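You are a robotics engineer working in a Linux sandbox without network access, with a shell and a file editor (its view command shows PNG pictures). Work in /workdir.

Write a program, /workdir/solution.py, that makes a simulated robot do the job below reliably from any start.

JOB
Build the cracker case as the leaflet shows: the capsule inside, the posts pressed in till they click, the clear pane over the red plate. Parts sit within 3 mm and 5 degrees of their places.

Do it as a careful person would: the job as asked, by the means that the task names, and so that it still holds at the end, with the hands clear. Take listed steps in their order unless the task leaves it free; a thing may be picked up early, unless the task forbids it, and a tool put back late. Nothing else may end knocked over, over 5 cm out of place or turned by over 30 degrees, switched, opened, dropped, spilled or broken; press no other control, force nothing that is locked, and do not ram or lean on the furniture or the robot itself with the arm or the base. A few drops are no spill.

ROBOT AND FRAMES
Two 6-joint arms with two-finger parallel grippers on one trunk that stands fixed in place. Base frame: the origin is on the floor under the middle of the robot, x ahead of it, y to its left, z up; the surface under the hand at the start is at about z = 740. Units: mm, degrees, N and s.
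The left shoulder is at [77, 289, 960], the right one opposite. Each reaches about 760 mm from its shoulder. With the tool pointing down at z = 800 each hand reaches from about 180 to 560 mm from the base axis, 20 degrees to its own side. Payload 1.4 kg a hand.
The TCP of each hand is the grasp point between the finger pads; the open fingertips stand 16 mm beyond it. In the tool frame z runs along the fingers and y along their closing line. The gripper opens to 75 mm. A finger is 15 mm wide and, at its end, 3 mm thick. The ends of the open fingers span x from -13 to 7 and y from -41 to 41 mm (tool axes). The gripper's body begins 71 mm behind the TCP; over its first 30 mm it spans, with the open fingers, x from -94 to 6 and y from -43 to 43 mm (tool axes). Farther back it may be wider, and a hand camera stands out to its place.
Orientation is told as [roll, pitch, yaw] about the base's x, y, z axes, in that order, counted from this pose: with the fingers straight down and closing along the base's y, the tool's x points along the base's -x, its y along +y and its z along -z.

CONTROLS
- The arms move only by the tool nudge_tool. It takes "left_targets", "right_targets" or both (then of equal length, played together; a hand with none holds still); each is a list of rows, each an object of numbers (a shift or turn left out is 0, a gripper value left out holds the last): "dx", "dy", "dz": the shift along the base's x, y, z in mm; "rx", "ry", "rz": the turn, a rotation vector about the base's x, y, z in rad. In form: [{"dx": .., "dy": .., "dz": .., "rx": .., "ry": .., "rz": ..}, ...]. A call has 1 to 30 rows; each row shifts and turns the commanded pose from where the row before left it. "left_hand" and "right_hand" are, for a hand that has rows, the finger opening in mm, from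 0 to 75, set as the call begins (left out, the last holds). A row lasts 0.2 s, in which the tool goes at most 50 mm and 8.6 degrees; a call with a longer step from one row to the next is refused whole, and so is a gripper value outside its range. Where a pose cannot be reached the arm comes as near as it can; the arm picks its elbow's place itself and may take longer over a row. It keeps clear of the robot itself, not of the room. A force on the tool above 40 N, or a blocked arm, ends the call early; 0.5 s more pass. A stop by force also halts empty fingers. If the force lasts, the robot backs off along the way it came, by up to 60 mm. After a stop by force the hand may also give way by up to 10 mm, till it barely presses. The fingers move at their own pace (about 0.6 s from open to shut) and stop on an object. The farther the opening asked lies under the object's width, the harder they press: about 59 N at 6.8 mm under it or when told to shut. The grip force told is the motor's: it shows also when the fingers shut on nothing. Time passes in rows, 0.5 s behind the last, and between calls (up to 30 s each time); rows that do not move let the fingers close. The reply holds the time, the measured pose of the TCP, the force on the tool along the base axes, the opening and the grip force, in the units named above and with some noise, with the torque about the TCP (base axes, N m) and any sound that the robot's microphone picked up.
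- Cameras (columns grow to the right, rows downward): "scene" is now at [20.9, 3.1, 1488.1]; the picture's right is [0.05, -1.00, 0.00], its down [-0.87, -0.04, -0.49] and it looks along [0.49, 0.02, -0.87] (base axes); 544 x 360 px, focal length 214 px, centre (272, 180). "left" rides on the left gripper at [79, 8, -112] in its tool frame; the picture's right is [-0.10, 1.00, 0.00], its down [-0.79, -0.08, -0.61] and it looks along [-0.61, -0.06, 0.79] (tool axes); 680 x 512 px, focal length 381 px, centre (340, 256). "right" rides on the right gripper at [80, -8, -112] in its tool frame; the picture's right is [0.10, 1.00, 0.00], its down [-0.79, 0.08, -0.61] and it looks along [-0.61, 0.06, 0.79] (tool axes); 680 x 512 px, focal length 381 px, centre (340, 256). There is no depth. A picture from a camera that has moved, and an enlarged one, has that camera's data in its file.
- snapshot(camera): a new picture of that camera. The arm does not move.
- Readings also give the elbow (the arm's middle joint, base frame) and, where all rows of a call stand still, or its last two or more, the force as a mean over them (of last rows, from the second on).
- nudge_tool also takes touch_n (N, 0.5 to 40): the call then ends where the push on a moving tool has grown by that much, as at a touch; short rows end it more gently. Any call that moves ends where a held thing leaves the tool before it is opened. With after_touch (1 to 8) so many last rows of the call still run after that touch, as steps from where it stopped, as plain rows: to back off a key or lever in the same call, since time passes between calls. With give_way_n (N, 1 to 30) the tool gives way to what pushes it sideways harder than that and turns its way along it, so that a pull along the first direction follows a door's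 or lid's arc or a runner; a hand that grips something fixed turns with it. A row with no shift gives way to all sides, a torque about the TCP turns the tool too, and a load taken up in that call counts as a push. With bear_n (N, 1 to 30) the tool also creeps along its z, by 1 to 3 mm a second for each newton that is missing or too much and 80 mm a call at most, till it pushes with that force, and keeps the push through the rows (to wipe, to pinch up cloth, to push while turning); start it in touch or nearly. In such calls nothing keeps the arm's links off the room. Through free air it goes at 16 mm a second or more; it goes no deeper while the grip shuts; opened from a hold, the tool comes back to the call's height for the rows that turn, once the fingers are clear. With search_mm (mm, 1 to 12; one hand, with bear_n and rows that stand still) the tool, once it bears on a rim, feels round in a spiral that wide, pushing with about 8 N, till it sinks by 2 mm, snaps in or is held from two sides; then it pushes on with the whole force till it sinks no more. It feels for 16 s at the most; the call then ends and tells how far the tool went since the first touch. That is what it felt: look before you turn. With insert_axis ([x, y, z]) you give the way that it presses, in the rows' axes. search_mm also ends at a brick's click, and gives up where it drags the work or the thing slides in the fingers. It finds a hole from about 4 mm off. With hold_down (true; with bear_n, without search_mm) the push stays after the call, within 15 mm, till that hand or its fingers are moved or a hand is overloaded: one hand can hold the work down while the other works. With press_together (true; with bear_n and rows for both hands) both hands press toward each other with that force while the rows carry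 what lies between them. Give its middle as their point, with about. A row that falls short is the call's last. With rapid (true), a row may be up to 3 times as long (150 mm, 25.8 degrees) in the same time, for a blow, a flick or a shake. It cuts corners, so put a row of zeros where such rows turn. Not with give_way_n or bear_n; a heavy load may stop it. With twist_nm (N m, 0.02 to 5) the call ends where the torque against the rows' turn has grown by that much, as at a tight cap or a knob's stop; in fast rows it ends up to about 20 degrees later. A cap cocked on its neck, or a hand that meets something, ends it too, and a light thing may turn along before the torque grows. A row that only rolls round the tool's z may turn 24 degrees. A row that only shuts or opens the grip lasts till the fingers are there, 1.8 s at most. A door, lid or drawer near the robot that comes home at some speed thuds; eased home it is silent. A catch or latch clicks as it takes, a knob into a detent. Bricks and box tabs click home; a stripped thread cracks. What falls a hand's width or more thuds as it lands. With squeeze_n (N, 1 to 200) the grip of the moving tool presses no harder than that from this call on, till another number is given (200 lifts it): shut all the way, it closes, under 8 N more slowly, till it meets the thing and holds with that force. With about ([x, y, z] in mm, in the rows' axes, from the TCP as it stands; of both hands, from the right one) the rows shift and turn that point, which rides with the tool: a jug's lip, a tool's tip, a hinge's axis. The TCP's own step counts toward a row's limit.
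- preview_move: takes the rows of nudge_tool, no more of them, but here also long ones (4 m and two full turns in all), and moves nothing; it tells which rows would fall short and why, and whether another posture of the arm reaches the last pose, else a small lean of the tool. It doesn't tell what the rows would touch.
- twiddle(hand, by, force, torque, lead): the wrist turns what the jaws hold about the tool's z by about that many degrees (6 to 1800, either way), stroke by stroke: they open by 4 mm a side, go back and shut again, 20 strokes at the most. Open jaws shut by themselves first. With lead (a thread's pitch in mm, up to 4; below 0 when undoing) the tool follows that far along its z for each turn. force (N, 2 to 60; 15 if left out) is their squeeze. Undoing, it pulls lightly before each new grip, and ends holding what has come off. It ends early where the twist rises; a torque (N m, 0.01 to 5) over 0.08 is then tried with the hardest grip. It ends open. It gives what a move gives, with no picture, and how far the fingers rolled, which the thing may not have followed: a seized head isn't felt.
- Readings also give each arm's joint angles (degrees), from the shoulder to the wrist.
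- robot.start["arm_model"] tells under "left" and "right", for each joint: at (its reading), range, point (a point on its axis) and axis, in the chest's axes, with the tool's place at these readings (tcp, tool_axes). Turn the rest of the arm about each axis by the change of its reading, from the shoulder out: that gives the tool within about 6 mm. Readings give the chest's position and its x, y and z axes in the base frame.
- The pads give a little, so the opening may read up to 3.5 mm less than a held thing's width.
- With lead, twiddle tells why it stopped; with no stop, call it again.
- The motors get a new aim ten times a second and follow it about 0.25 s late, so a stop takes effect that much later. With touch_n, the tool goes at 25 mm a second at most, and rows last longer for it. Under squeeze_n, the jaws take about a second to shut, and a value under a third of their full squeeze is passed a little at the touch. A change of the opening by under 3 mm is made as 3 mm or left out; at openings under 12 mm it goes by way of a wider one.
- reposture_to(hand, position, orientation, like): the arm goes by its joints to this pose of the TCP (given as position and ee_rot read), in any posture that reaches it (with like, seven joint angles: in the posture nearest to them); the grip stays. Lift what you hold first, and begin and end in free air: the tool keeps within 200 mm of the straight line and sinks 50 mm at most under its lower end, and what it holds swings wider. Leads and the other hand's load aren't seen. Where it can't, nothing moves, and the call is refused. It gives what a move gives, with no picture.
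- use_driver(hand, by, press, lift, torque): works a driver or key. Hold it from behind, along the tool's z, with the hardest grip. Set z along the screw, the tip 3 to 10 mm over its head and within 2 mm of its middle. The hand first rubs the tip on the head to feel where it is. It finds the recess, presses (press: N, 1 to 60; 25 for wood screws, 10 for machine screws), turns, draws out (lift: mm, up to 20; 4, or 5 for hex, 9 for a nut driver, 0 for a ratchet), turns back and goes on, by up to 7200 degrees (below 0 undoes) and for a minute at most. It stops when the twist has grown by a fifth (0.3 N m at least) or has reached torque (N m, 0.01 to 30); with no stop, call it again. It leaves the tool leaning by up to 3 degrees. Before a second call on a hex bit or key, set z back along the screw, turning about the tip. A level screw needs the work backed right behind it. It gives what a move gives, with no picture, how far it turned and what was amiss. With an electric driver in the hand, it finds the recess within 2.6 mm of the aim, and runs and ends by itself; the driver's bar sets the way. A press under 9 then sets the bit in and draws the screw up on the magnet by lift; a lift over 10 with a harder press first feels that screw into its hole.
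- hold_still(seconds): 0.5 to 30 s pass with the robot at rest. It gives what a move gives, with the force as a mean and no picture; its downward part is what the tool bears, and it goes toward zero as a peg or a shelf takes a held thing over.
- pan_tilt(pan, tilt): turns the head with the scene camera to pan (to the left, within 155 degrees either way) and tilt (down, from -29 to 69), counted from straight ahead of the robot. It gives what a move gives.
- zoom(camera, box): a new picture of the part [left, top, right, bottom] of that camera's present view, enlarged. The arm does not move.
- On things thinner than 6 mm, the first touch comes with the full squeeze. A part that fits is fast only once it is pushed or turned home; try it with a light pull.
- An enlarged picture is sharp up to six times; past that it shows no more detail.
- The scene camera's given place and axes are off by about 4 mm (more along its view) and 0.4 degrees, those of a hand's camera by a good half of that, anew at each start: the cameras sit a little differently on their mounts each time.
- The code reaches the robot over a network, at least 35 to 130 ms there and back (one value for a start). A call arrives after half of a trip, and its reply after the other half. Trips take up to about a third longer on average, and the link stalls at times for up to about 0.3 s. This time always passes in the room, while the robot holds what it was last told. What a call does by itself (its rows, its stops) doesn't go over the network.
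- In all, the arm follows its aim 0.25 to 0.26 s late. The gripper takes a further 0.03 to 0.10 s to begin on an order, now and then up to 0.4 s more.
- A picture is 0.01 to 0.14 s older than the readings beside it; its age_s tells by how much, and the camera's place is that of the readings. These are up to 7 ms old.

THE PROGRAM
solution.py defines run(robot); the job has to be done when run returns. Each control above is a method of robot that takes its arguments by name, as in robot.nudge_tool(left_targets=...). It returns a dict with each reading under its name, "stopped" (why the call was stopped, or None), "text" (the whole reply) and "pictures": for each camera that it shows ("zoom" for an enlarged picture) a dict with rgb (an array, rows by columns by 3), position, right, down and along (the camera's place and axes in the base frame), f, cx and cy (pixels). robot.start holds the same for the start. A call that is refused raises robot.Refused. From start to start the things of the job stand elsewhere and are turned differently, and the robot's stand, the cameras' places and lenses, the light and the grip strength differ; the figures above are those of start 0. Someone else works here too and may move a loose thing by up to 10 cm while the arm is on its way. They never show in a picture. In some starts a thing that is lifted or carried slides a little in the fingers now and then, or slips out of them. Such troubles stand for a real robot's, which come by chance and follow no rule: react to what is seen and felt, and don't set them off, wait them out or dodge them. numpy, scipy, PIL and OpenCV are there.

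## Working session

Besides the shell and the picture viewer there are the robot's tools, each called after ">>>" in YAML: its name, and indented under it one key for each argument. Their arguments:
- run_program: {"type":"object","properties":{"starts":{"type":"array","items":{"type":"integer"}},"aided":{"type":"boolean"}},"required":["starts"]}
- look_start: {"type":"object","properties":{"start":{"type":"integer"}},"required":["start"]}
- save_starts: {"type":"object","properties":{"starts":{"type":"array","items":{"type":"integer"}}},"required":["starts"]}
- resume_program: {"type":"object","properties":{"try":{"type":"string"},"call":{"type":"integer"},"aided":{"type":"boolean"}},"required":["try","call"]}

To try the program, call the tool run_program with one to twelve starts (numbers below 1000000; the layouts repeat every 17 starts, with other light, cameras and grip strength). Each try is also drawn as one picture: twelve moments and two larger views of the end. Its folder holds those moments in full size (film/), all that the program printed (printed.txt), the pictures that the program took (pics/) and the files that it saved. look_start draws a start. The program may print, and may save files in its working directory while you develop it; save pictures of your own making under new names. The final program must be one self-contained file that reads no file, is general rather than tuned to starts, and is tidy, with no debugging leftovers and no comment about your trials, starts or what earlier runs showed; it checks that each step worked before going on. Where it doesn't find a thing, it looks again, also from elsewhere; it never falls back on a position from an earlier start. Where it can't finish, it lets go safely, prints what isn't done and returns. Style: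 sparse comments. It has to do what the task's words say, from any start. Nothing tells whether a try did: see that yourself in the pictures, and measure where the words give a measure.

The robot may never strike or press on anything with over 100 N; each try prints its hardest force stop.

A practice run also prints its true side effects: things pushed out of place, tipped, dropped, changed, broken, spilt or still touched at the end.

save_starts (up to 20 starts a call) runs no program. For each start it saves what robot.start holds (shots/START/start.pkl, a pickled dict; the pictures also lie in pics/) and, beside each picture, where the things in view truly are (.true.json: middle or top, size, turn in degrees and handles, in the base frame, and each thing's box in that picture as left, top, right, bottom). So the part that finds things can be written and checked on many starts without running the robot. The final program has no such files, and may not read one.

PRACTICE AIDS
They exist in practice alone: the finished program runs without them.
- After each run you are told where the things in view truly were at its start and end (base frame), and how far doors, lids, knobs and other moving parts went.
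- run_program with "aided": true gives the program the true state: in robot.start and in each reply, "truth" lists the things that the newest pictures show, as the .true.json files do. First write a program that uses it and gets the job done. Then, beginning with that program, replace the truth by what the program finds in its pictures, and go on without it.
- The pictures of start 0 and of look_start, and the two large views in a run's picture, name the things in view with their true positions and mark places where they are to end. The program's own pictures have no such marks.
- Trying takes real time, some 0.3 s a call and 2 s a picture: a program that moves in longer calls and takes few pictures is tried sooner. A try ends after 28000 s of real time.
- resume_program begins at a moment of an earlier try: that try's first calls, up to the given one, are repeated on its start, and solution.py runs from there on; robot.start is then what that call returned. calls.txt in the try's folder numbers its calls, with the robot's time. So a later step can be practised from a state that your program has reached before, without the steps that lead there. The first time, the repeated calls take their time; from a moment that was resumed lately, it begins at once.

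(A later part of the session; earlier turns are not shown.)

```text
truly, at the start (base frame, mm): case plinth middle [534.0, -98.0, 755.0], turned 1.0 degrees; blue pane middle [620.0, -331.0, 814.0], turned -113.0 degrees; blue pane middle [495.0, -279.0, 814.0], turned -113.0 degrees; blue pane middle [578.0, -313.0, 814.0], turned -113.0 degrees; clear pane middle [537.0, -296.0, 814.0], turned -113.0 degrees; drying capsule middle [346.0, -70.0, 756.0], turned 81.0 degrees; top frame middle [367.0, 135.0, 750.0], turned 174.0 degrees; case lid middle [653.0, 238.0, 758.0], turned 48.0 degrees; slotted post middle [321.0, -158.0, 820.0], turned -76.0 degrees; slotted post middle [334.0, -209.0, 820.0], turned -76.0 degrees; slotted post middle [346.0, -259.0, 820.0], turned -76.0 degrees; slotted post middle [359.0, -310.0, 820.0], turned -76.0 degrees; post holder middle [340.0, -234.0, 751.0], turned -76.0 degrees; pane holder middle [558.0, -305.0, 757.0], turned -113.0 degrees; white cracker box lid flap middle [445.0, -474.0, 741.0], turned to 0.0 degrees (shut 90.0, open 0.0); white cracker box left lid wing middle [335.0, -567.0, 741.0], turned to 0.0 degrees (shut 90.0, open 0.0)
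truly, at the end (base frame, mm): case plinth middle [457.0, -82.0, 755.0], turned -8.0 degrees; blue pane middle [388.0, -70.0, 828.0], turned -98.0 degrees; blue pane middle [526.0, -92.0, 828.0], turned -98.0 degrees; top frame middle [458.0, -81.0, 892.0], turned 172.0 degrees; case lid middle [458.0, -81.0, 914.0], turned -8.0 degrees; slotted post middle [378.0, -140.0, 822.0], turned 172.0 degrees; slotted post middle [516.0, -160.0, 822.0], turned 172.0 degrees; slotted post middle [398.0, -2.0, 822.0], turned 82.0 degrees; white cracker box left lid wing middle [335.0, -567.0, 741.0], turned to 0.0 degrees (shut 90.0, open 0.0); white cracker box lid flap middle [445.0, -474.0, 741.0], turned to 0.0 degrees (shut 90.0, open 0.0); white cracker box left back ear middle [325.0, -671.0, 741.0], turned to 0.0 degrees (shut 90.0, open 0.0); post holder middle [340.0, -234.0, 751.0], turned -76.0 degrees; white cracker box lid middle [445.0, -570.0, 741.0], turned to 0.0 degrees (shut 90.0, open 0.0); white cracker box back wall middle [445.0, -671.0, 741.0], turned to -0.0 degrees (shut 90.0, open 0.0); white cracker box left side middle [324.0, -777.0, 741.0], turned to 0.0 degrees (shut 90.0, open 0.0)
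truly, parts that move: white cracker box lid flap turns from 90 (shut) to 0 (open) degrees: 0 at the start, 0 to 0 on the way, 0 at the end; white cracker box left lid wing turns from 90 (shut) to 0 (open) degrees: 0 at the start, 0 to 0 on the way, 0 at the end; white cracker box left back ear turns from 90 (shut) to 0 (open) degrees: 0 at the start, 0 to 0 on the way, 0 at the end; white cracker box right lid wing turns from 90 (shut) to 0 (open) degrees: 0 at the start, 0 to 0 on the way, 0 at the end; white cracker box lid turns from 90 (shut) to 0 (open) degrees: 0 at the start, 0 to 0 on the way, 0 at the end; white cracker box back wall turns from 90 (shut) to 0 (open) degrees: -0 at the start, -0 to -0 on the way, -0 at the end; white cracker box left side turns from 90 (shut) to 0 (open) degrees: 0 at the start, 0 to 0 on the way, 0 at the end
Mishap: the lid is not seen where it was
The cracker case is built.

start 227: the program ran to its end; ended at 624 s after 344 calls; force stops 0; side effects: none; picture: runs/041_start227/film.png
truly, at the start (base frame, mm): case plinth middle [435.0, 135.0, 755.0], turned 177.0 degrees; blue pane middle [580.0, -180.0, 814.0], turned -101.0 degrees; blue pane middle [448.0, -153.0, 814.0], turned -101.0 degrees; blue pane middle [536.0, -171.0, 814.0], turned -101.0 degrees; clear pane middle [492.0, -162.0, 814.0], turned -101.0 degrees; drying capsule middle [553.0, -36.0, 756.0], turned -91.0 degrees; top frame middle [382.0, 351.0, 750.0], turned -96.0 degrees; case lid middle [559.0, 411.0, 758.0], turned 174.0 degrees; slotted post middle [325.0, -7.0, 820.0], turned -82.0 degrees; slotted post middle [332.0, -58.0, 820.0], turned -82.0 degrees; slotted post middle [339.0, -110.0, 820.0], turned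 -82.0 degrees; slotted post middle [346.0, -161.0, 820.0], turned -82.0 degrees; white cracker box left lid wing middle [335.0, -417.0, 741.0], turned to 0.0 degrees (shut 90.0, open 0.0); white cracker box left back ear middle [325.0, -521.0, 741.0], turned to 0.0 degrees (shut 90.0, open 0.0); white cracker box lid middle [445.0, -420.0, 741.0], turned to 0.0 degrees (shut 90.0, open 0.0); white cracker box back wall middle [445.0, -521.0, 741.0], turned to -0.0 degrees (shut 90.0, open 0.0)
truly, at the end (base frame, mm): case plinth middle [462.0, 53.0, 755.0], turned -165.0 degrees; blue pane middle [394.0, 35.0, 828.0], turned -75.0 degrees; top frame middle [462.0, 53.0, 892.0], turned -75.0 degrees; case lid middle [462.0, 53.0, 914.0], turned 105.0 degrees; slotted post middle [376.0, 102.0, 822.0], turned -75.0 degrees; slotted post middle [412.0, -33.0, 822.0], turned -165.0 degrees; white cracker box left back ear middle [325.0, -521.0, 741.0], turned to 0.0 degrees (shut 90.0, open 0.0); white cracker box left lid wing middle [335.0, -417.0, 741.0], turned to 0.0 degrees (shut 90.0, open 0.0); white cracker box left side middle [325.0, -627.0, 741.0], turned to 0.0 degrees (shut 90.0, open 0.0); white cracker box back wall middle [445.0, -521.0, 741.0], turned to -0.0 degrees (shut 90.0, open 0.0); white cracker box lid middle [445.0, -420.0, 741.0], turned to 0.0 degrees (shut 90.0, open 0.0); white cracker box left front ear middle [325.0, -734.0, 741.0], turned to -0.0 degrees (shut 90.0, open 0.0); white cracker box lid flap middle [445.0, -324.0, 741.0], turned to 0.0 degrees (shut 90.0, open 0.0); white cracker box middle [445.0, -627.0, 741.0], turned 0.0 degrees
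truly, parts that move: white cracker box left lid wing turns from 90 (shut) to 0 (open) degrees: 0 at the start, 0 to 0 on the way, 0 at the end; white cracker box left back ear turns from 90 (shut) to 0 (open) degrees: 0 at the start, 0 to 0 on the way, 0 at the end; white cracker box lid turns from 90 (shut) to 0 (open) degrees: 0 at the start, 0 to 0 on the way, 0 at the end; white cracker box back wall turns from 90 (shut) to 0 (open) degrees: -0 at the start, -0 to -0 on the way, -0 at the end; white cracker box left side turns from 90 (shut) to 0 (open) degrees: 0 at the start, 0 to 0 on the way, 0 at the end; white cracker box lid flap turns from 90 (shut) to 0 (open) degrees: 0 at the start, 0 to 0 on the way, 0 at the end; white cracker box right lid wing turns from 90 (shut) to 0 (open) degrees: 0 at the start, 0 to 0 on the way, 0 at the end; white cracker box left front ear turns from 90 (shut) to 0 (open) degrees: -0 at the start, -0 to -0 on the way, -0 at the end
The cracker case is built.

start 178: the program ran to its end; ended at 601 s after 337 calls; force stops 0; side effects: none; picture: runs/041_start178/film.png
truly, at the start (base frame, mm): case plinth middle [457.0, -28.0, 755.0], turned 176.0 degrees; blue pane middle [624.0, -268.0, 814.0], turned -85.0 degrees; blue pane middle [489.0, -279.0, 814.0], turned -85.0 degrees; blue pane middle [579.0, -271.0, 814.0], turned -85.0 degrees; clear pane middle [534.0, -275.0, 814.0], turned -85.0 degrees; drying capsule middle [633.0, -53.0, 756.0], turned 40.0 degrees; top frame middle [387.0, 202.0, 750.0], turned -89.0 degrees; case lid middle [578.0, 255.0, 758.0], turned 90.0 degrees; slotted post middle [391.0, -252.0, 820.0], turned -106.0 degrees; slotted post middle [377.0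, -302.0, 820.0], turned -106.0 degrees; slotted post middle [363.0, -352.0, 820.0], turned -106.0 degrees; slotted post middle [349.0, -402.0, 820.0], turned -106.0 degrees; post holder middle [370.0, -327.0, 751.0], turned -106.0 degrees; pane holder middle [557.0, -273.0, 757.0], turned -85.0 degrees; white cracker box lid flap middle [445.0, -474.0, 741.0], turned to 0.0 degrees (shut 90.0, open 0.0); white cracker box left lid wing middle [335.0, -567.0, 741.0], turned to 0.0 degrees (shut 90.0, open 0.0)
truly, at the end (base frame, mm): case plinth middle [341.0, -74.0, 755.0], turned 175.0 degrees; blue pane middle [271.0, -69.0, 828.0], turned -95.0 degrees; top frame middle [340.0, -74.0, 892.0], turned -95.0 degrees; case lid middle [341.0, -74.0, 914.0], turned 85.0 degrees; slotted post middle [264.0, -138.0, 822.0], turned 175.0 degrees; slotted post middle [277.0, 1.0, 822.0], turned 85.0 degrees; white cracker box left lid wing middle [335.0, -567.0, 741.0], turned to 0.0 degrees (shut 90.0, open 0.0); post holder middle [369.0, -327.0, 751.0], turned -106.0 degrees; white cracker box left back ear middle [325.0, -671.0, 741.0], turned to 0.0 degrees (shut 90.0, open 0.0); white cracker box lid flap middle [445.0, -474.0, 741.0], turned to 0.0 degrees (shut 90.0, open 0.0); white cracker box lid middle [445.0, -570.0, 741.0], turned to 0.0 degrees (shut 90.0, open 0.0); white cracker box back wall middle [445.0, -671.0, 741.0], turned to -0.0 degrees (shut 90.0, open 0.0); white cracker box left side middle [324.0, -777.0, 741.0], turned to 0.0 degrees (shut 90.0, open 0.0)
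truly, parts that move: white cracker box lid flap turns from 90 (shut) to 0 (open) degrees: 0 at the start, 0 to 0 on the way, 0 at the end; white cracker box left lid wing turns from 90 (shut) to 0 (open) degrees: 0 at the start, 0 to 0 on the way, 0 at the end; white cracker box lid turns from 90 (shut) to 0 (open) degrees: 0 at the start, 0 to 0 on the way, 0 at the end; white cracker box left back ear turns from 90 (shut) to 0 (open) degrees: 0 at the start, 0 to 0 on the way, 0 at the end; white cracker box right lid wing turns from 90 (shut) to 0 (open) degrees: 0 at the start, 0 to 0 on the way, 0 at the end; white cracker box back wall turns from 90 (shut) to 0 (open) degrees: -0 at the start, -0 to -0 on the way, -0 at the end; white cracker box left side turns from 90 (shut) to 0 (open) degrees: 0 at the start, 0 to 0 on the way, 0 at the end
The cracker case is built.

start 183: the program ran to its end; ended at 598 s after 335 calls; force stops 0; side effects: none; picture: runs/041_start183/film.png
truly, at the start (base frame, mm): case plinth middle [449.0, 88.0, 755.0], turned -85.0 degrees; blue pane middle [625.0, -153.0, 814.0], turned -99.0 degrees; blue pane middle [492.0, -131.0, 814.0], turned -99.0 degrees; blue pane middle [581.0, -145.0, 814.0], turned -99.0 degrees; clear pane middle [536.0, -138.0, 814.0], turned -99.0 degrees; drying capsule middle [592.0, 151.0, 756.0], turned 26.0 degrees; top frame middle [377.0, 294.0, 750.0], turned -87.0 degrees; case lid middle [571.0, 278.0, 758.0], turned 2.0 degrees; slotted post middle [384.0, -58.0, 820.0], turned -81.0 degrees; slotted post middle [392.0, -110.0, 820.0], turned -81.0 degrees; slotted post middle [401.0, -161.0, 820.0], turned -81.0 degrees; slotted post middle [409.0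, -212.0, 820.0], turned -81.0 degrees; white cracker box left lid wing middle [335.0, -417.0, 741.0], turned to 0.0 degrees (shut 90.0, open 0.0); white cracker box left back ear middle [325.0, -521.0, 741.0], turned to 0.0 degrees (shut 90.0, open 0.0); white cracker box lid middle [445.0, -420.0, 741.0], turned to 0.0 degrees (shut 90.0, open 0.0); white cracker box back wall middle [445.0, -521.0, 741.0], turned to -0.0 degrees (shut 90.0, open 0.0)
truly, at the end (base frame, mm): case plinth middle [342.0, 64.0, 755.0], turned -85.0 degrees; clear pane middle [273.0, 59.0, 828.0], turned -85.0 degrees; drying capsule middle [342.0, 64.0, 780.0], turned 63.0 degrees; top frame middle [343.0, 64.0, 892.0], turned -85.0 degrees; case lid middle [344.0, 64.0, 914.0], turned 5.0 degrees; slotted post middle [267.0, 128.0, 822.0], turned -85.0 degrees; slotted post middle [279.0, -12.0, 822.0], turned -85.0 degrees; white cracker box left back ear middle [325.0, -521.0, 741.0], turned to 0.0 degrees (shut 90.0, open 0.0); white cracker box left lid wing middle [335.0, -417.0, 741.0], turned to 0.0 degrees (shut 90.0, open 0.0); white cracker box left side middle [324.0, -627.0, 741.0], turned to 0.0 degrees (shut 90.0, open 0.0); white cracker box lid middle [445.0, -420.0, 741.0], turned to 0.0 degrees (shut 90.0, open 0.0); white cracker box back wall middle [445.0, -521.0, 741.0], turned to -0.0 degrees (shut 90.0, open 0.0); white cracker box lid flap middle [445.0, -324.0, 741.0], turned to 0.0 degrees (shut 90.0, open 0.0); white cracker box middle [445.0, -627.0, 741.0], turned 0.0 degrees; white cracker box left front ear middle [324.0, -734.0, 741.0], turned to -0.0 degrees (shut 90.0, open 0.0)
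truly, parts that move: white cracker box left lid wing turns from 90 (shut) to 0 (open) degrees: 0 at the start, 0 to 0 on the way, 0 at the end; white cracker box left back ear turns from 90 (shut) to 0 (open) degrees: 0 at the start, 0 to 0 on the way, 0 at the end; white cracker box lid turns from 90 (shut) to 0 (open) degrees: 0 at the start, 0 to 0 on the way, 0 at the end; white cracker box back wall turns from 90 (shut) to 0 (open) degrees: -0 at the start, -0 to -0 on the way, -0 at the end; white cracker box left side turns from 90 (shut) to 0 (open) degrees: 0 at the start, 0 to 0 on the way, 0 at the end; white cracker box lid flap turns from 90 (shut) to 0 (open) degrees: 0 at the start, 0 to 0 on the way, 0 at the end; white cracker box right lid wing turns from 90 (shut) to 0 (open) degrees: 0 at the start, 0 to 0 on the way, 0 at the end; white cracker box left front ear turns from 90 (shut) to 0 (open) degrees: -0 at the start, -0 to -0 on the way, -0 at the end
The cracker case is built.

start 185: the program ran to its end; ended at 595 s after 328 calls; force stops 0; side effects: none; picture: runs/041_start185/film.png
truly, at the start (base frame, mm): case plinth middle [479.0, -37.0, 755.0], turned 64.0 degrees; blue pane middle [525.0, -277.0, 814.0], turned -106.0 degrees; blue pane middle [395.0, -240.0, 814.0], turned -106.0 degrees; blue pane middle [482.0, -265.0, 814.0], turned -106.0 degrees; clear pane middle [438.0, -253.0, 814.0], turned -106.0 degrees; drying capsule middle [271.0, 34.0, 756.0], turned 46.0 degrees; top frame middle [353.0, 202.0, 750.0], turned -9.0 degrees; case lid middle [533.0, 175.0, 758.0], turned -172.0 degrees; slotted post middle [285.0, -197.0, 820.0], turned -98.0 degrees; slotted post middle [277.0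, -249.0, 820.0], turned -98.0 degrees; slotted post middle [270.0, -300.0, 820.0], turned -98.0 degrees; slotted post middle [263.0, -352.0, 820.0], turned -98.0 degrees; post holder middle [274.0, -275.0, 751.0], turned -98.0 degrees; pane holder middle [460.0, -259.0, 757.0], turned -106.0 degrees; white cracker box lid flap middle [395.0, -474.0, 741.0], turned to 0.0 degrees (shut 90.0, open 0.0); white cracker box left lid wing middle [285.0, -567.0, 741.0], turned to 0.0 degrees (shut 90.0, open 0.0)
truly, at the end (base frame, mm): case plinth middle [295.0, -47.0, 755.0], turned 88.0 degrees; blue pane middle [225.0, -44.0, 828.0], turned -92.0 degrees; drying capsule middle [294.0, -47.0, 780.0], turned 64.0 degrees; top frame middle [295.0, -46.0, 892.0], turned -2.0 degrees; case lid middle [294.0, -47.0, 914.0], turned 178.0 degrees; slotted post middle [222.0, -114.0, 822.0], turned -92.0 degrees; slotted post middle [227.0, 26.0, 822.0], turned 88.0 degrees; white cracker box left lid wing middle [285.0, -567.0, 741.0], turned to 0.0 degrees (shut 90.0, open 0.0); post holder middle [273.0, -275.0, 751.0], turned -98.0 degrees; white cracker box lid flap middle [395.0, -474.0, 741.0], turned to 0.0 degrees (shut 90.0, open 0.0); white cracker box lid middle [395.0, -570.0, 741.0], turned to 0.0 degrees (shut 90.0, open 0.0); white cracker box left back ear middle [275.0, -671.0, 741.0], turned to 0.0 degrees (shut 90.0, open 0.0); white cracker box back wall middle [395.0, -671.0, 741.0], turned to -0.0 degrees (shut 90.0, open 0.0); pane holder middle [460.0, -259.0, 757.0], turned -106.0 degrees; white cracker box right lid wing middle [505.0, -567.0, 741.0], turned to 0.0 degrees (shut 90.0, open 0.0); white cracker box left side middle [274.0, -777.0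, 741.0], turned to 0.0 degrees (shut 90.0, open 0.0)
truly, parts that move: white cracker box lid flap turns from 90 (shut) to 0 (open) degrees: 0 at the start, 0 to 0 on the way, 0 at the end; white cracker box left lid wing turns from 90 (shut) to 0 (open) degrees: 0 at the start, 0 to 0 on the way, 0 at the end; white cracker box lid turns from 90 (shut) to 0 (open) degrees: 0 at the start, 0 to 0 on the way, 0 at the end; white cracker box left back ear turns from 90 (shut) to 0 (open) degrees: 0 at the start, 0 to 0 on the way, 0 at the end; white cracker box right lid wing turns from 90 (shut) to 0 (open) degrees: 0 at the start, 0 to 0 on the way, 0 at the end; white cracker box back wall turns from 90 (shut) to 0 (open) degrees: -0 at the start, -0 to -0 on the way, -0 at the end; white cracker box left side turns from 90 (shut) to 0 (open) degrees: 0 at the start, 0 to 0 on the way, 0 at the end
The cracker case is built.

start 170: the program ran to its end; ended at 633 s after 361 calls; force stops 0; side effects: none; picture: runs/041_start170/film.png
truly, at the start (base frame, mm): case plinth middle [524.0, -29.0, 755.0], turned 154.0 degrees; blue pane middle [576.0, -266.0, 814.0], turned -85.0 degrees; blue pane middle [441.0, -277.0, 814.0], turned -85.0 degrees; blue pane middle [531.0, -270.0, 814.0], turned -85.0 degrees; clear pane middle [486.0, -273.0, 814.0], turned -85.0 degrees; drying capsule middle [311.0, -65.0, 756.0], turned 99.0 degrees; top frame middle [399.0, 218.0, 750.0], turned 164.0 degrees; case lid middle [654.0, 306.0, 758.0], turned -67.0 degrees; slotted post middle [353.0, -143.0, 820.0], turned -98.0 degrees; slotted post middle [346.0, -195.0, 820.0], turned -98.0 degrees; slotted post middle [339.0, -246.0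, 820.0], turned -98.0 degrees; slotted post middle [331.0, -298.0, 820.0], turned -98.0 degrees; post holder middle [342.0, -221.0, 751.0], turned -98.0 degrees; pane holder middle [508.0, -272.0, 757.0], turned -85.0 degrees; white cracker box lid flap middle [445.0, -424.0, 741.0], turned to 0.0 degrees (shut 90.0, open 0.0); white cracker box left lid wing middle [335.0, -517.0, 741.0], turned to 0.0 degrees (shut 90.0, open 0.0)
truly, at the end (base frame, mm): case plinth middle [346.0, -3.0, 755.0], turned 177.0 degrees; blue pane middle [276.0, 0.0, 828.0], turned -93.0 degrees; drying capsule middle [346.0, -4.0, 780.0], turned 109.0 degrees; top frame middle [347.0, -3.0, 892.0], turned 177.0 degrees; case lid middle [347.0, -4.0, 914.0], turned -93.0 degrees; slotted post middle [273.0, -70.0, 822.0], turned -92.0 degrees; slotted post middle [280.0, 70.0, 822.0], turned -93.0 degrees; white cracker box left lid wing middle [335.0, -517.0, 741.0], turned to 0.0 degrees (shut 90.0, open 0.0); white cracker box left back ear middle [325.0, -621.0, 741.0], turned to 0.0 degrees (shut 90.0, open 0.0); white cracker box lid flap middle [445.0, -424.0, 741.0], turned to 0.0 degrees (shut 90.0, open 0.0); white cracker box lid middle [445.0, -520.0, 741.0], turned to 0.0 degrees (shut 90.0, open 0.0); post holder middle [341.0, -221.0, 751.0], turned -98.0 degrees; white cracker box back wall middle [445.0, -621.0, 741.0], turned to -0.0 degrees (shut 90.0, open 0.0); white cracker box left side middle [324.0, -727.0, 741.0], turned to 0.0 degrees (shut 90.0, open 0.0); pane holder middle [467.0, -278.0, 757.0], turned -100.0 degrees
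truly, parts that move: white cracker box lid flap turns from 90 (shut) to 0 (open) degrees: 0 at the start, 0 to 0 on the way, 0 at the end; white cracker box left lid wing turns from 90 (shut) to 0 (open) degrees: 0 at the start, 0 to 0 on the way, 0 at the end; white cracker box left back ear turns from 90 (shut) to 0 (open) degrees: 0 at the start, 0 to 0 on the way, 0 at the end; white cracker box lid turns from 90 (shut) to 0 (open) degrees: 0 at the start, 0 to 0 on the way, 0 at the end; white cracker box right lid wing turns from 90 (shut) to 0 (open) degrees: 0 at the start, 0 to 0 on the way, 0 at the end; white cracker box back wall turns from 90 (shut) to 0 (open) degrees: -0 at the start, -0 to -0 on the way, -0 at the end; white cracker box left side turns from 90 (shut) to 0 (open) degrees: 0 at the start, 0 to 0 on the way, 0 at the end
The cracker case is built.
```

View /workdir/runs/041_start161/film.png

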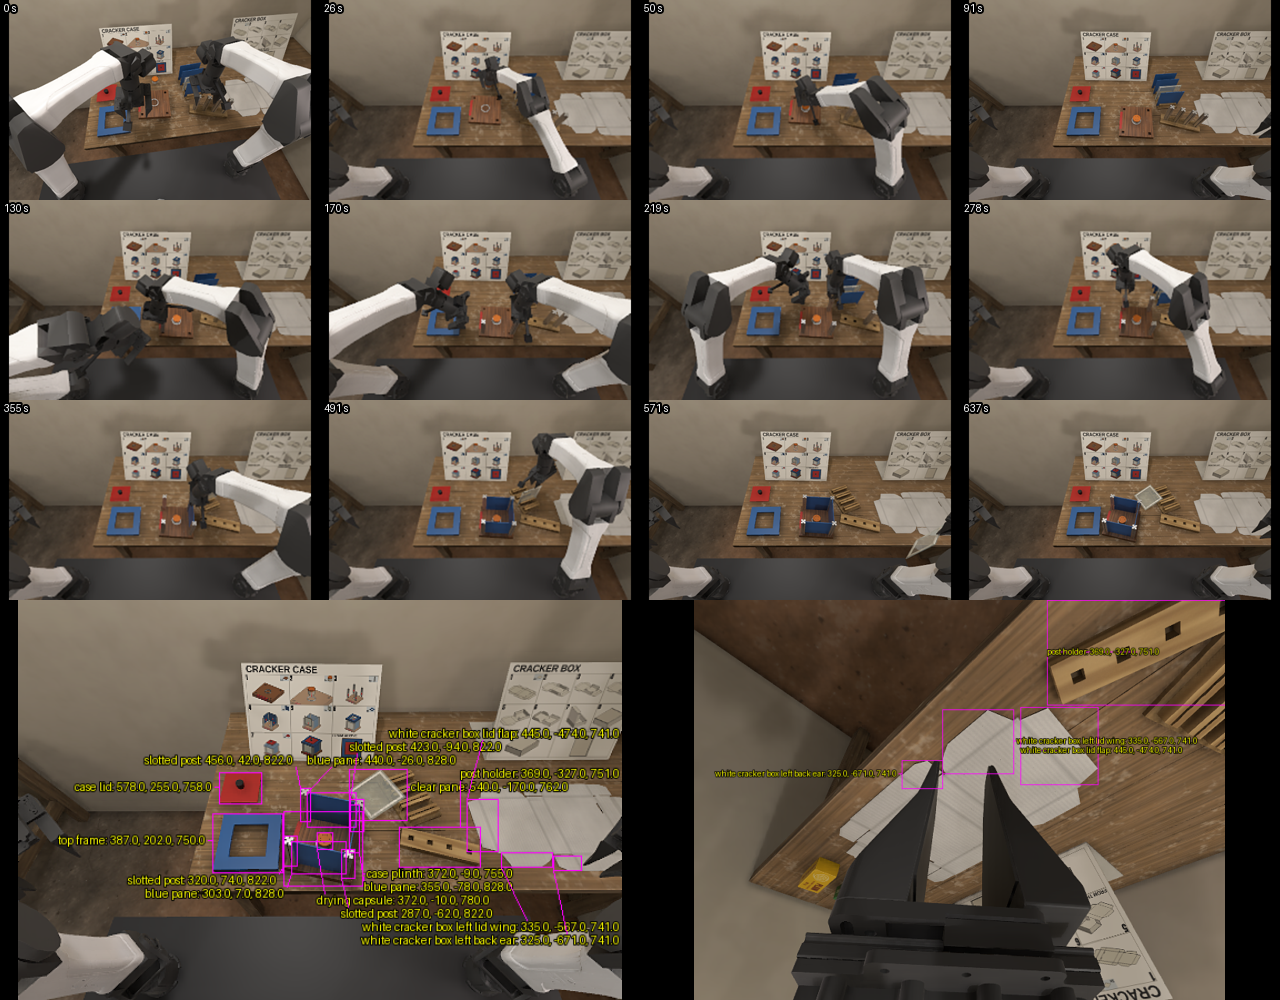

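```bash
cd /workdir && sed -n 235,350p runs/041_start161/calls.txt | awk '{printf "%s %s %s | ", $1,$2,$4; if (NR%6==0) print ""}'; echo; ls runs/041_start161/pics | grep png | tail -45 | tr '\n' ' '; cat mk.sh; cat ex.py; cat src/z_dev.py; ls src
```

```text
235 427.2 nudge_tool | 236 427.3 snapshot | 237 430.0 nudge_tool | 238 431.0 nudge_tool | 239 432.6 nudge_tool | 240 434.6 nudge_tool | 
241 441.4 nudge_tool | 242 445.2 nudge_tool | 243 450.9 nudge_tool | 244 450.9 snapshot | 245 451.1 snapshot | 246 453.7 nudge_tool | 
247 453.8 snapshot | 248 453.9 snapshot | 249 456.5 nudge_tool | 250 456.6 snapshot | 251 456.7 snapshot | 252 462.5 nudge_tool | 
253 462.6 snapshot | 254 462.6 snapshot | 255 464.8 nudge_tool | 256 464.9 snapshot | 257 465.1 snapshot | 258 467.3 nudge_tool | 
259 467.4 snapshot | 260 467.5 snapshot | 261 471.1 nudge_tool | 262 472.7 nudge_tool | 263 472.8 snapshot | 264 472.8 snapshot | 
265 474.9 nudge_tool | 266 476.3 nudge_tool | 267 478.3 nudge_tool | 268 478.4 snapshot | 269 478.5 snapshot | 270 484.4 nudge_tool | 
271 491.1 nudge_tool | 272 492.4 nudge_tool | 273 492.5 snapshot | 274 494.1 nudge_tool | 275 494.2 snapshot | 276 496.9 nudge_tool | 
277 498.5 nudge_tool | 278 500.5 nudge_tool | 279 505.4 nudge_tool | 280 511.4 nudge_tool | 281 511.5 snapshot | 282 511.6 snapshot | 
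283 515.6 nudge_tool | 284 515.6 snapshot | 285 515.7 snapshot | 286 517.6 reposture_to | 287 519.0 nudge_tool | 288 519.8 reposture_to | 
289 521.0 nudge_tool | 290 526.6 nudge_tool | 291 533.1 nudge_tool | 292 534.2 pan_tilt | 293 534.3 snapshot | 294 534.4 zoom | 
295 536.3 zoom | 296 536.4 zoom | 297 542.9 nudge_tool | 298 548.5 nudge_tool | 299 548.6 snapshot | 300 548.7 snapshot | 
301 552.4 nudge_tool | 302 552.5 snapshot | 303 552.6 snapshot | 304 554.4 reposture_to | 305 555.8 nudge_tool | 306 556.6 reposture_to | 
307 557.8 nudge_tool | 308 563.3 nudge_tool | 309 569.8 nudge_tool | 310 570.9 pan_tilt | 311 570.9 snapshot | 312 571.0 zoom | 
313 572.9 zoom | 314 573.0 zoom | 315 579.6 nudge_tool | 316 580.4 reposture_to | 317 586.5 nudge_tool | 318 586.6 snapshot | 
319 586.7 snapshot | 320 588.6 reposture_to | 321 590.0 nudge_tool | 322 590.9 reposture_to | 323 596.7 nudge_tool | 324 602.7 nudge_tool | 
325 603.8 pan_tilt | 326 603.9 snapshot | 327 604.0 zoom | 328 605.8 zoom | 329 605.9 zoom | 330 607.1 reposture_to | 
331 608.5 nudge_tool | 332 609.3 reposture_to | 333 610.4 pan_tilt | 334 610.5 snapshot | 335 610.6 zoom | 336 612.1 zoom | 
337 612.2 zoom | 338 613.3 reposture_to | 339 614.7 nudge_tool | 340 615.5 reposture_to | 341 616.3 reposture_to | 342 621.2 nudge_tool | 
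343 623.2 nudge_tool | 344 625.9 nudge_tool | 345 627.4 nudge_tool | 346 629.4 nudge_tool | 347 636.1 nudge_tool | 348 637.1 nudge_tool | 

271_right.png 280_right.png 281_left.png 283_right.png 284_left.png 286_right.png 287_left.png 289_right.png 290_left.png 293_right.png 294_left.png 296_right.png 297_left.png 300_right.png 301_left.png 305_right.png 306_left.png 311_right.png 313_right.png 319_right.png 320_left.png 322_right.png 323_left.png 332_scene.png 333_zoom.png 334_zoom.png 335_zoom.png 338_right.png 339_left.png 341_right.png 342_left.png 351_scene.png 352_zoom.png 353_zoom.png 354_zoom.png 358_right.png 359_left.png 367_scene.png 368_zoom.png 369_zoom.png 370_zoom.png 375_scene.png 376_zoom.png 377_zoom.png 378_zoom.png #!/bin/sh
cd /workdir; cat src/[a-h]_*.py src/z_dev.py ${1:-ex.py} > solution.py; python3 -m py_compile solution.py && (python3 -m pyflakes solution.py 2>/dev/null | head)

def run(robot):
    robot = Spy(robot)
    j = resumed(robot, ['030_start119/ck_62_place_plinth.pkl'])
    print(j.build()); j.withdraw()
    pickle.dump(LOG, open('log.pkl', 'wb'))


# ================================================================ DEV ONLY
import pickle, time, os
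np.set_printoptions(precision=1, suppress=True, linewidth=220)
def lean_of(T): return float(np.degrees(np.arccos(np.clip(T[2, 2], -1, 1))))
LOG = []; T0 = time.time()
COUNT = dict(calls=0, fits=0)
def dev_overlay(match, view):
    im = np.clip(view.rgb[:, :, ::-1] * 1.2, 0, 255).astype(np.uint8)
    for e, f in zip(match.groups, match.found):
        if e.view is view:
            for u, ok, kn in zip(view.project(apply(e.body.pose, e.points)), f, e.known):
                c = ((0, 255, 0) if kn else (255, 255, 0)) if ok > .5 else ((0, 0, 255) if kn else (255, 0, 255))
                cv2.circle(im, tuple(np.round(u * 16).astype(int).tolist()), 16, c, -1, cv2.LINE_AA, 4)
    return im
def say(*a):
    with open('log.txt', 'a') as f:
        print('[%d]' % COUNT['calls'], *a, file=f)
_fit = fit
def fit(views, bodies, scene, nodes, rough=(), reach=7):
    before = [n.T.copy() for n in nodes]; t = time.time()
    m = _fit(views, bodies, scene, nodes, rough, reach)
    k = COUNT['fits'] = COUNT['fits'] + 1
    os.makedirs('fits', exist_ok=True)
    for i, v in enumerate(views):
        cv2.imwrite('fits/%03d_%d.jpg' % (k, i), dev_overlay(m, v), [1, 88])
    s = ''
    for n, T in zip(nodes, before):
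        d, a = apart(T, n.T)
        if n.shape is not None and 'hand' not in n.name and 'jaws' not in n.name and m.tally(n)[1] > 8 and (n in SUBJ or m.weakest(n) < .35): s += ' %s:%.2f/%.2f' % (n.name[-9:].split()[-1][:4], m.share(n), m.weakest(n))
        if (d > 1 or a > .7) and (n in SUBJ or 'hand' in n.name or d > 4): s += ' <%s %.1fmm %.1fd>' % (n.name[-9:], d, a)
    say('fit', k, '%.1fs' % (time.time() - t), s)
    return m
_learn = Arm.learn
def learn(self):
    LOG.append(('learn', self.name, self.q, log6(inv(self.read) @ self.hand.T), self.hand.cov, self.held and self.held.name)); _learn(self)
Arm.learn = learn
class Spy:
    def __init__(s, robot): s.__dict__['r'] = robot
    def __getattr__(s, k):
        f = getattr(s.r, k)
        if k in ('start', 'Refused'): return f
        def call(**kw):
            COUNT['calls'] += 1
            r = f(**kw)
            extra = [l for l in r['text'].split('\n') if l and l.split(':')[0] not in r] if k not in ('zoom', 'snapshot') else []
            extra = [l for l in extra if 'snap' not in l]
            if r.get('stopped') or extra: say('  *', k, r.get('stopped'), extra)
            return r
        return call
_play = Arm.play
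def play(self, qs, opening=None, **o):
    q0, t0 = self.q, self.told
    _play(self, qs, opening, **o)
    LOG.append(('play', self.name, q0, t0, self.told, self.q, np.r_[self.force, self.reply[self.name + '_ft_torque']], self.held and self.held.name, o, True, COUNT['calls']))
Arm.play = play
SHAPES = dict(PLINTH=PLINTH, POST=POST, BLUE_PANE=BLUE_PANE, CLEAR_PANE=CLEAR_PANE, CAPSULE=CAPSULE, FRAME=FRAME, LID=LID, POST_HOLDER=POST_HOLDER, PANE_HOLDER=PANE_HOLDER)
def checkpoint(job, name):
    class P(pickle.Pickler):
        def persistent_id(s, o):
            if isinstance(o, Spy): return 'robot'
            if isinstance(o, type) and o.__name__ in ('Job', 'Bench', 'Arm', 'Node', 'Calibration', 'Lag'): return 'class:' + o.__name__
            if isinstance(o, Shape): return next((k for k, v in SHAPES.items() if v is o), 'none')
    with open('ck_%d_%s.pkl' % (COUNT['calls'], name), 'wb') as f: P(f, 2).dump((job, COUNT))
    pickle.dump(LOG, open('log.pkl', 'wb'))
    say('== checkpoint', name, 'sim %.0f' % max(a.reply['time_s'] for a in job.arms), 'real %.0f' % (time.time() - T0))
def restore(robot, path):
    class U(pickle.Unpickler):
        def persistent_load(s, k):
            return robot if k == 'robot' else globals()[k[6:]] if k.startswith('class:') else SHAPES.get(k)
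    job, c = U(open(path, 'rb')).load(); COUNT.update(c)
    for t in job.things: t.shape = t.shape or {'the clear pane': CLEAR_PANE}[t.name]
    for a in job.arms: a.hand.shape = hand_shape(round(a.width / 2) * 2, a.side)
    return job

SUBJ = []
_look = Bench.look
def look(self, subjects, *a, **k):
    SUBJ[:] = subjects
    return _look(self, subjects, *a, **k)
Bench.look = look
def resumed(robot, table):
    """table: list of checkpoint paths; picks the one whose folder's calls.txt time matches"""
    t = robot.start['time_s']
    for p in table:
        n = int(p.split('ck_')[1].split('_')[0])
        line = [l.split() for l in open('/workdir/runs/' + p.split('/')[0] + '/calls.txt') if l.split()[0] == str(n)][0]
        if len(table) == 1 or abs(float(line[1]) - t) < 2 + t * .01:
            j = restore(robot, '/workdir/runs/' + p)
            j.__dict__.setdefault('lost', []); j.__dict__.setdefault('rack_goal', None); j.__dict__.setdefault('mishaps', 0)
            for a in j.arms:
                for k, v in dict(bias=np.zeros(6), jaws=Node(np.eye(4), (0, 1.3, 0, 0.35, 0, 0.35), a.hand, name='jaws')).items(): a.__dict__.setdefault(k, v)
            return j
    raise RuntimeError('no checkpoint for %s' % t)
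a_geometry.py
b_vision.py
c_arm.py
d_find.py
dev0.py
e_plan.py
f_bench.py
g_job.py
kin.py
z_dev.py
```

```bash
cd /workdir && python3 -c "
import cv2, numpy as np
n=['313_right','319_right','320_left','322_right','323_left','332_scene','338_right','339_left','341_right','342_left','358_right','359_left']
ims=[]
for k in n:
    im=cv2.resize(cv2.imread('runs/041_start161/pics/%s.png'%k),(500,376)); im=np.clip(im*1.3,0,255).astype(np.uint8); cv2.putText(im,k,(5,20),0,.7,(0,255,255),2); ims.append(im)
cv2.imwrite('m.png',np.vstack([np.hstack(ims[i:i+3]) for i in range(0,12,3)]))
"
```

```text
(no output)
```

View /workdir/m.png

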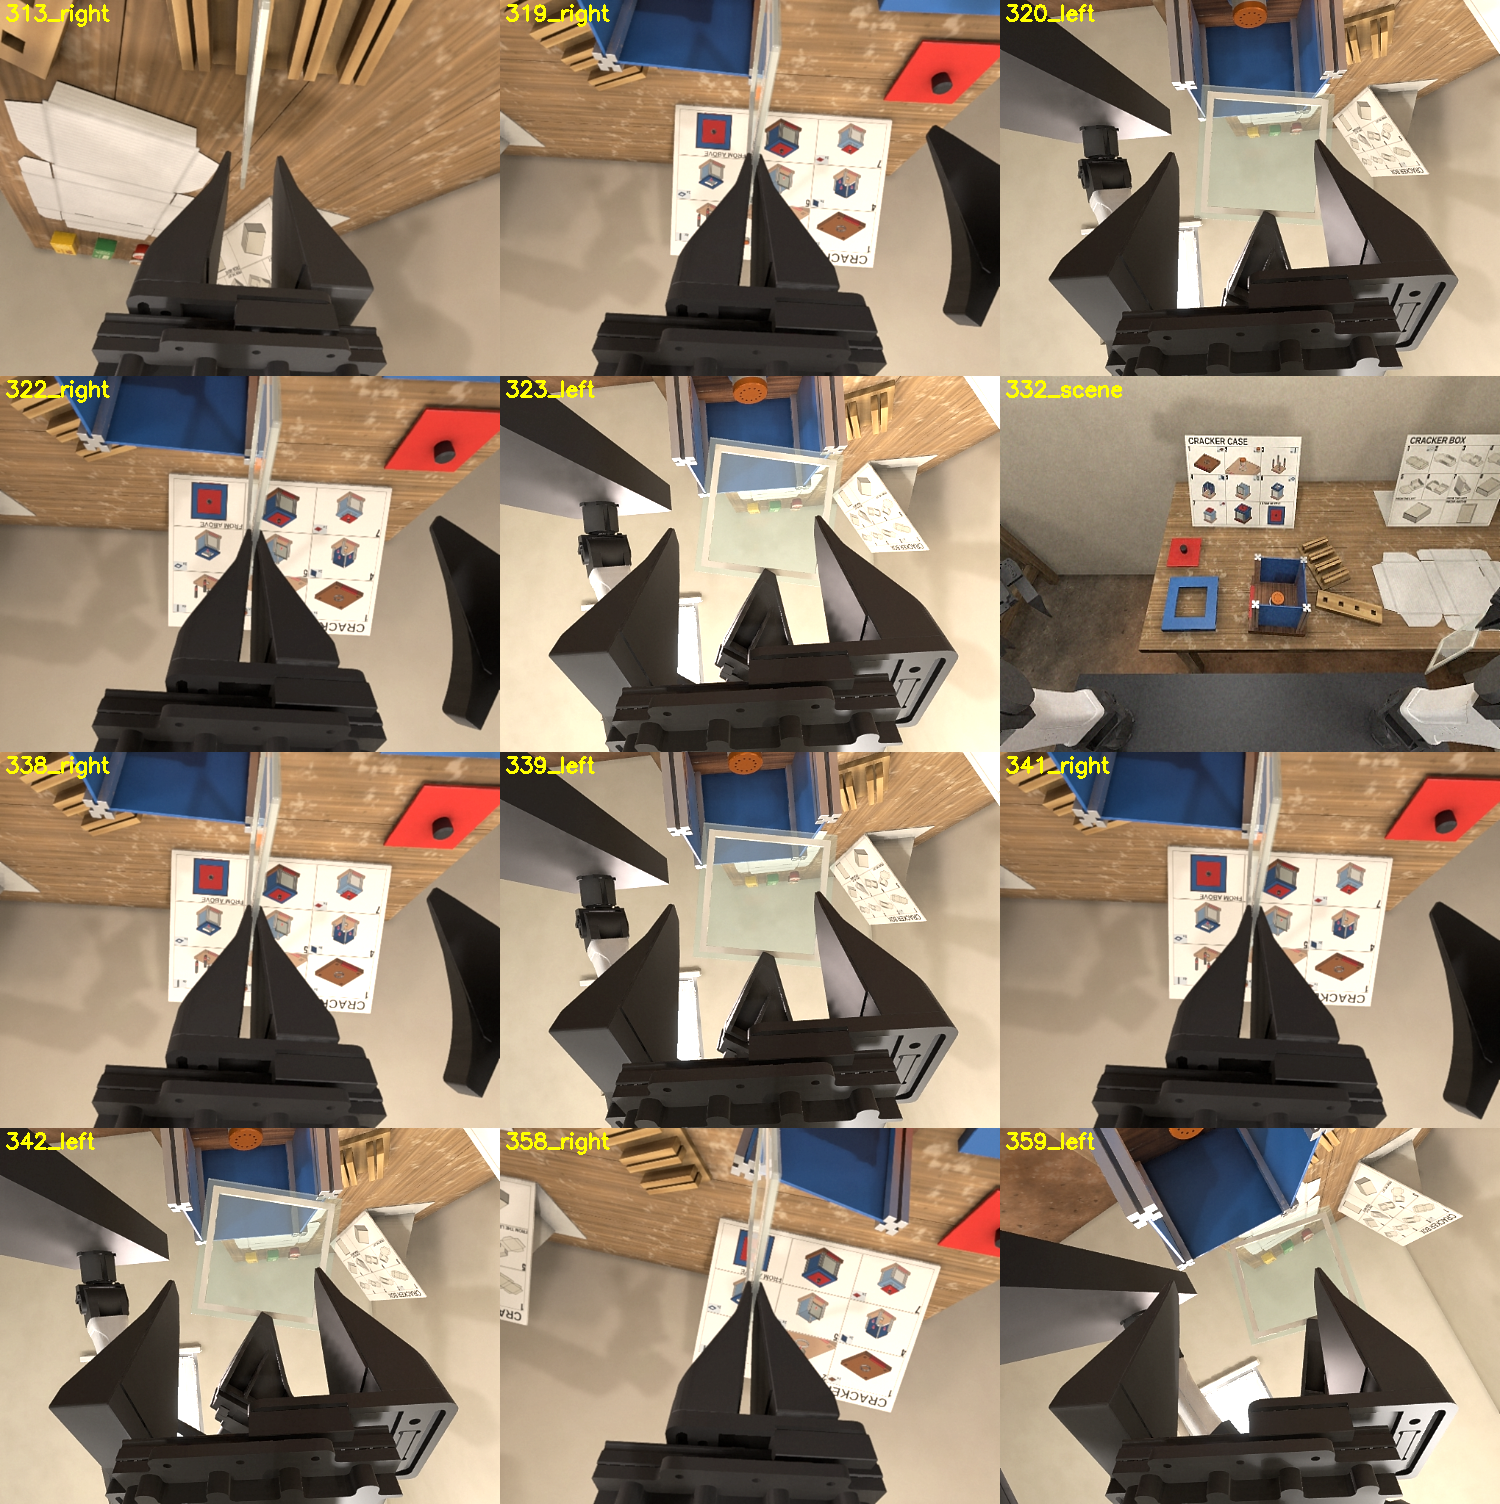

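```bash
cd /workdir && cp final_solution.py final_040.py && rm -rf src_040 && cp -r src src_040 && cat full.py && ./mk.sh full.py; cat sm.sh lg.sh; sed -n 1,62p runs/041_start161/calls.txt | awk '{printf "%s %s %s | ", $1,$2,$4; if (NR%6==0) print ""}'
```

```text
_run = run
def run(robot):
    _run(Spy(robot))
    pickle.dump(LOG, open('log.pkl', 'wb'))
#!/bin/sh
# summary of unusual events in runs
for d in "$@"; do echo "== $d"; grep -h "FAILED\|RESYNC\|HELD\|LOST\|  \* \|WEAK" $d/log.txt | cut -c1-190; grep -h "placed the top\|placed the lid" $d/log.txt | cut -c1-70 | tr '\n' ' '; echo "line_ups $(grep -c line_up $d/log.txt) entered $(grep -c entered $d/log.txt) ends $(grep -c ends $d/log.txt) press $(grep -c press $d/log.txt)"; done
#!/bin/sh
awk -F'[][]' -v a=$2 -v b=$3 '$2>=a && $2<=b' runs/*$1/log.txt | grep -v "locate" | cut -c1-${4:-150}
1 0.8 reposture_to | 2 1.6 reposture_to | 3 6.4 nudge_tool | 4 10.0 nudge_tool | 5 11.2 pan_tilt | 6 11.3 snapshot | 
7 11.4 zoom | 8 13.2 zoom | 9 13.3 zoom | 10 13.4 zoom | 11 20.2 nudge_tool | 12 20.3 snapshot | 
13 22.4 nudge_tool | 14 22.5 snapshot | 15 24.6 nudge_tool | 16 25.6 nudge_tool | 17 26.6 nudge_tool | 18 27.6 nudge_tool | 
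19 29.2 nudge_tool | 20 31.0 nudge_tool | 21 35.4 nudge_tool | 22 35.5 snapshot | 23 38.6 nudge_tool | 24 38.6 snapshot | 
25 41.2 nudge_tool | 26 41.3 snapshot | 27 43.8 nudge_tool | 28 43.9 snapshot | 29 46.3 nudge_tool | 30 47.3 nudge_tool | 
31 48.7 nudge_tool | 32 50.5 nudge_tool | 33 50.5 snapshot | 34 60.7 nudge_tool | 35 60.8 snapshot | 36 63.6 nudge_tool | 
37 64.8 nudge_tool | 38 66.5 nudge_tool | 39 69.3 nudge_tool | 40 70.9 nudge_tool | 41 73.4 nudge_tool | 42 74.2 reposture_to | 
43 75.0 reposture_to | 44 76.4 nudge_tool | 45 77.2 reposture_to | 46 78.8 nudge_tool | 47 81.4 nudge_tool | 48 88.1 nudge_tool | 
49 89.6 nudge_tool | 50 90.7 pan_tilt | 51 90.8 snapshot | 52 91.0 zoom | 53 93.2 zoom | 54 93.3 zoom | 
55 93.4 zoom | 56 104.2 nudge_tool | 57 104.3 snapshot | 58 107.3 nudge_tool | 59 108.3 nudge_tool | 60 109.9 nudge_tool | 
61 111.9 nudge_tool | 62 115.6 nudge_tool | 
```

>>> run_program:
  starts: [161]

```text
start 161: the program ran to its end; ended at 637 s after 355 calls; force stops 0; side effects: none; picture: runs/042_start161/film.png
truly, at the start (base frame, mm): case plinth middle [457.0, -28.0, 755.0], turned 176.0 degrees; blue pane middle [624.0, -268.0, 814.0], turned -85.0 degrees; blue pane middle [489.0, -279.0, 814.0], turned -85.0 degrees; blue pane middle [579.0, -271.0, 814.0], turned -85.0 degrees; clear pane middle [534.0, -275.0, 814.0], turned -85.0 degrees; drying capsule middle [633.0, -53.0, 756.0], turned 40.0 degrees; top frame middle [387.0, 202.0, 750.0], turned -89.0 degrees; case lid middle [578.0, 255.0, 758.0], turned 90.0 degrees; slotted post middle [391.0, -252.0, 820.0], turned -106.0 degrees; slotted post middle [377.0, -302.0, 820.0], turned -106.0 degrees; slotted post middle [363.0, -352.0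, 820.0], turned -106.0 degrees; slotted post middle [349.0, -402.0, 820.0], turned -106.0 degrees; post holder middle [370.0, -327.0, 751.0], turned -106.0 degrees; pane holder middle [557.0, -273.0, 757.0], turned -85.0 degrees; white cracker box lid flap middle [445.0, -474.0, 741.0], turned to 0.0 degrees (shut 90.0, open 0.0); white cracker box left lid wing middle [335.0, -567.0, 741.0], turned to 0.0 degrees (shut 90.0, open 0.0)
truly, at the end (base frame, mm): case plinth middle [405.0, -76.0, 755.0], turned 177.0 degrees; blue pane middle [335.0, -72.0, 828.0], turned 87.0 degrees; top frame middle [406.0, -76.0, 892.0], turned -93.0 degrees; case lid middle [406.0, -77.0, 914.0], turned 86.0 degrees; slotted post middle [331.0, -142.0, 822.0], turned 177.0 degrees; slotted post middle [339.0, -3.0, 822.0], turned 87.0 degrees; white cracker box left lid wing middle [335.0, -567.0, 741.0], turned to 0.0 degrees (shut 90.0, open 0.0); post holder middle [369.0, -327.0, 751.0], turned -106.0 degrees; white cracker box left back ear middle [325.0, -671.0, 741.0], turned to 0.0 degrees (shut 90.0, open 0.0); white cracker box lid flap middle [445.0, -474.0, 741.0], turned to 0.0 degrees (shut 90.0, open 0.0); white cracker box lid middle [445.0, -570.0, 741.0], turned to 0.0 degrees (shut 90.0, open 0.0); white cracker box back wall middle [445.0, -671.0, 741.0], turned to -0.0 degrees (shut 90.0, open 0.0); white cracker box left side middle [324.0, -777.0, 741.0], turned to 0.0 degrees (shut 90.0, open 0.0)
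truly, parts that move: white cracker box lid flap turns from 90 (shut) to 0 (open) degrees: 0 at the start, 0 to 0 on the way, 0 at the end; white cracker box left lid wing turns from 90 (shut) to 0 (open) degrees: 0 at the start, 0 to 0 on the way, 0 at the end; white cracker box left back ear turns from 90 (shut) to 0 (open) degrees: 0 at the start, 0 to 0 on the way, 0 at the end; white cracker box lid turns from 90 (shut) to 0 (open) degrees: 0 at the start, 0 to 0 on the way, 0 at the end; white cracker box right lid wing turns from 90 (shut) to 0 (open) degrees: 0 at the start, 0 to 0 on the way, 0 at the end; white cracker box back wall turns from 90 (shut) to 0 (open) degrees: -0 at the start, -0 to -0 on the way, -0 at the end; white cracker box left side turns from 90 (shut) to 0 (open) degrees: 0 at the start, 0 to 0 on the way, 0 at the end
Mishap: the right arm was stopped: stopped in row 2 (right hand): the held thing left the tool; the commanded pose is now the measured one
The cracker case is built.
```

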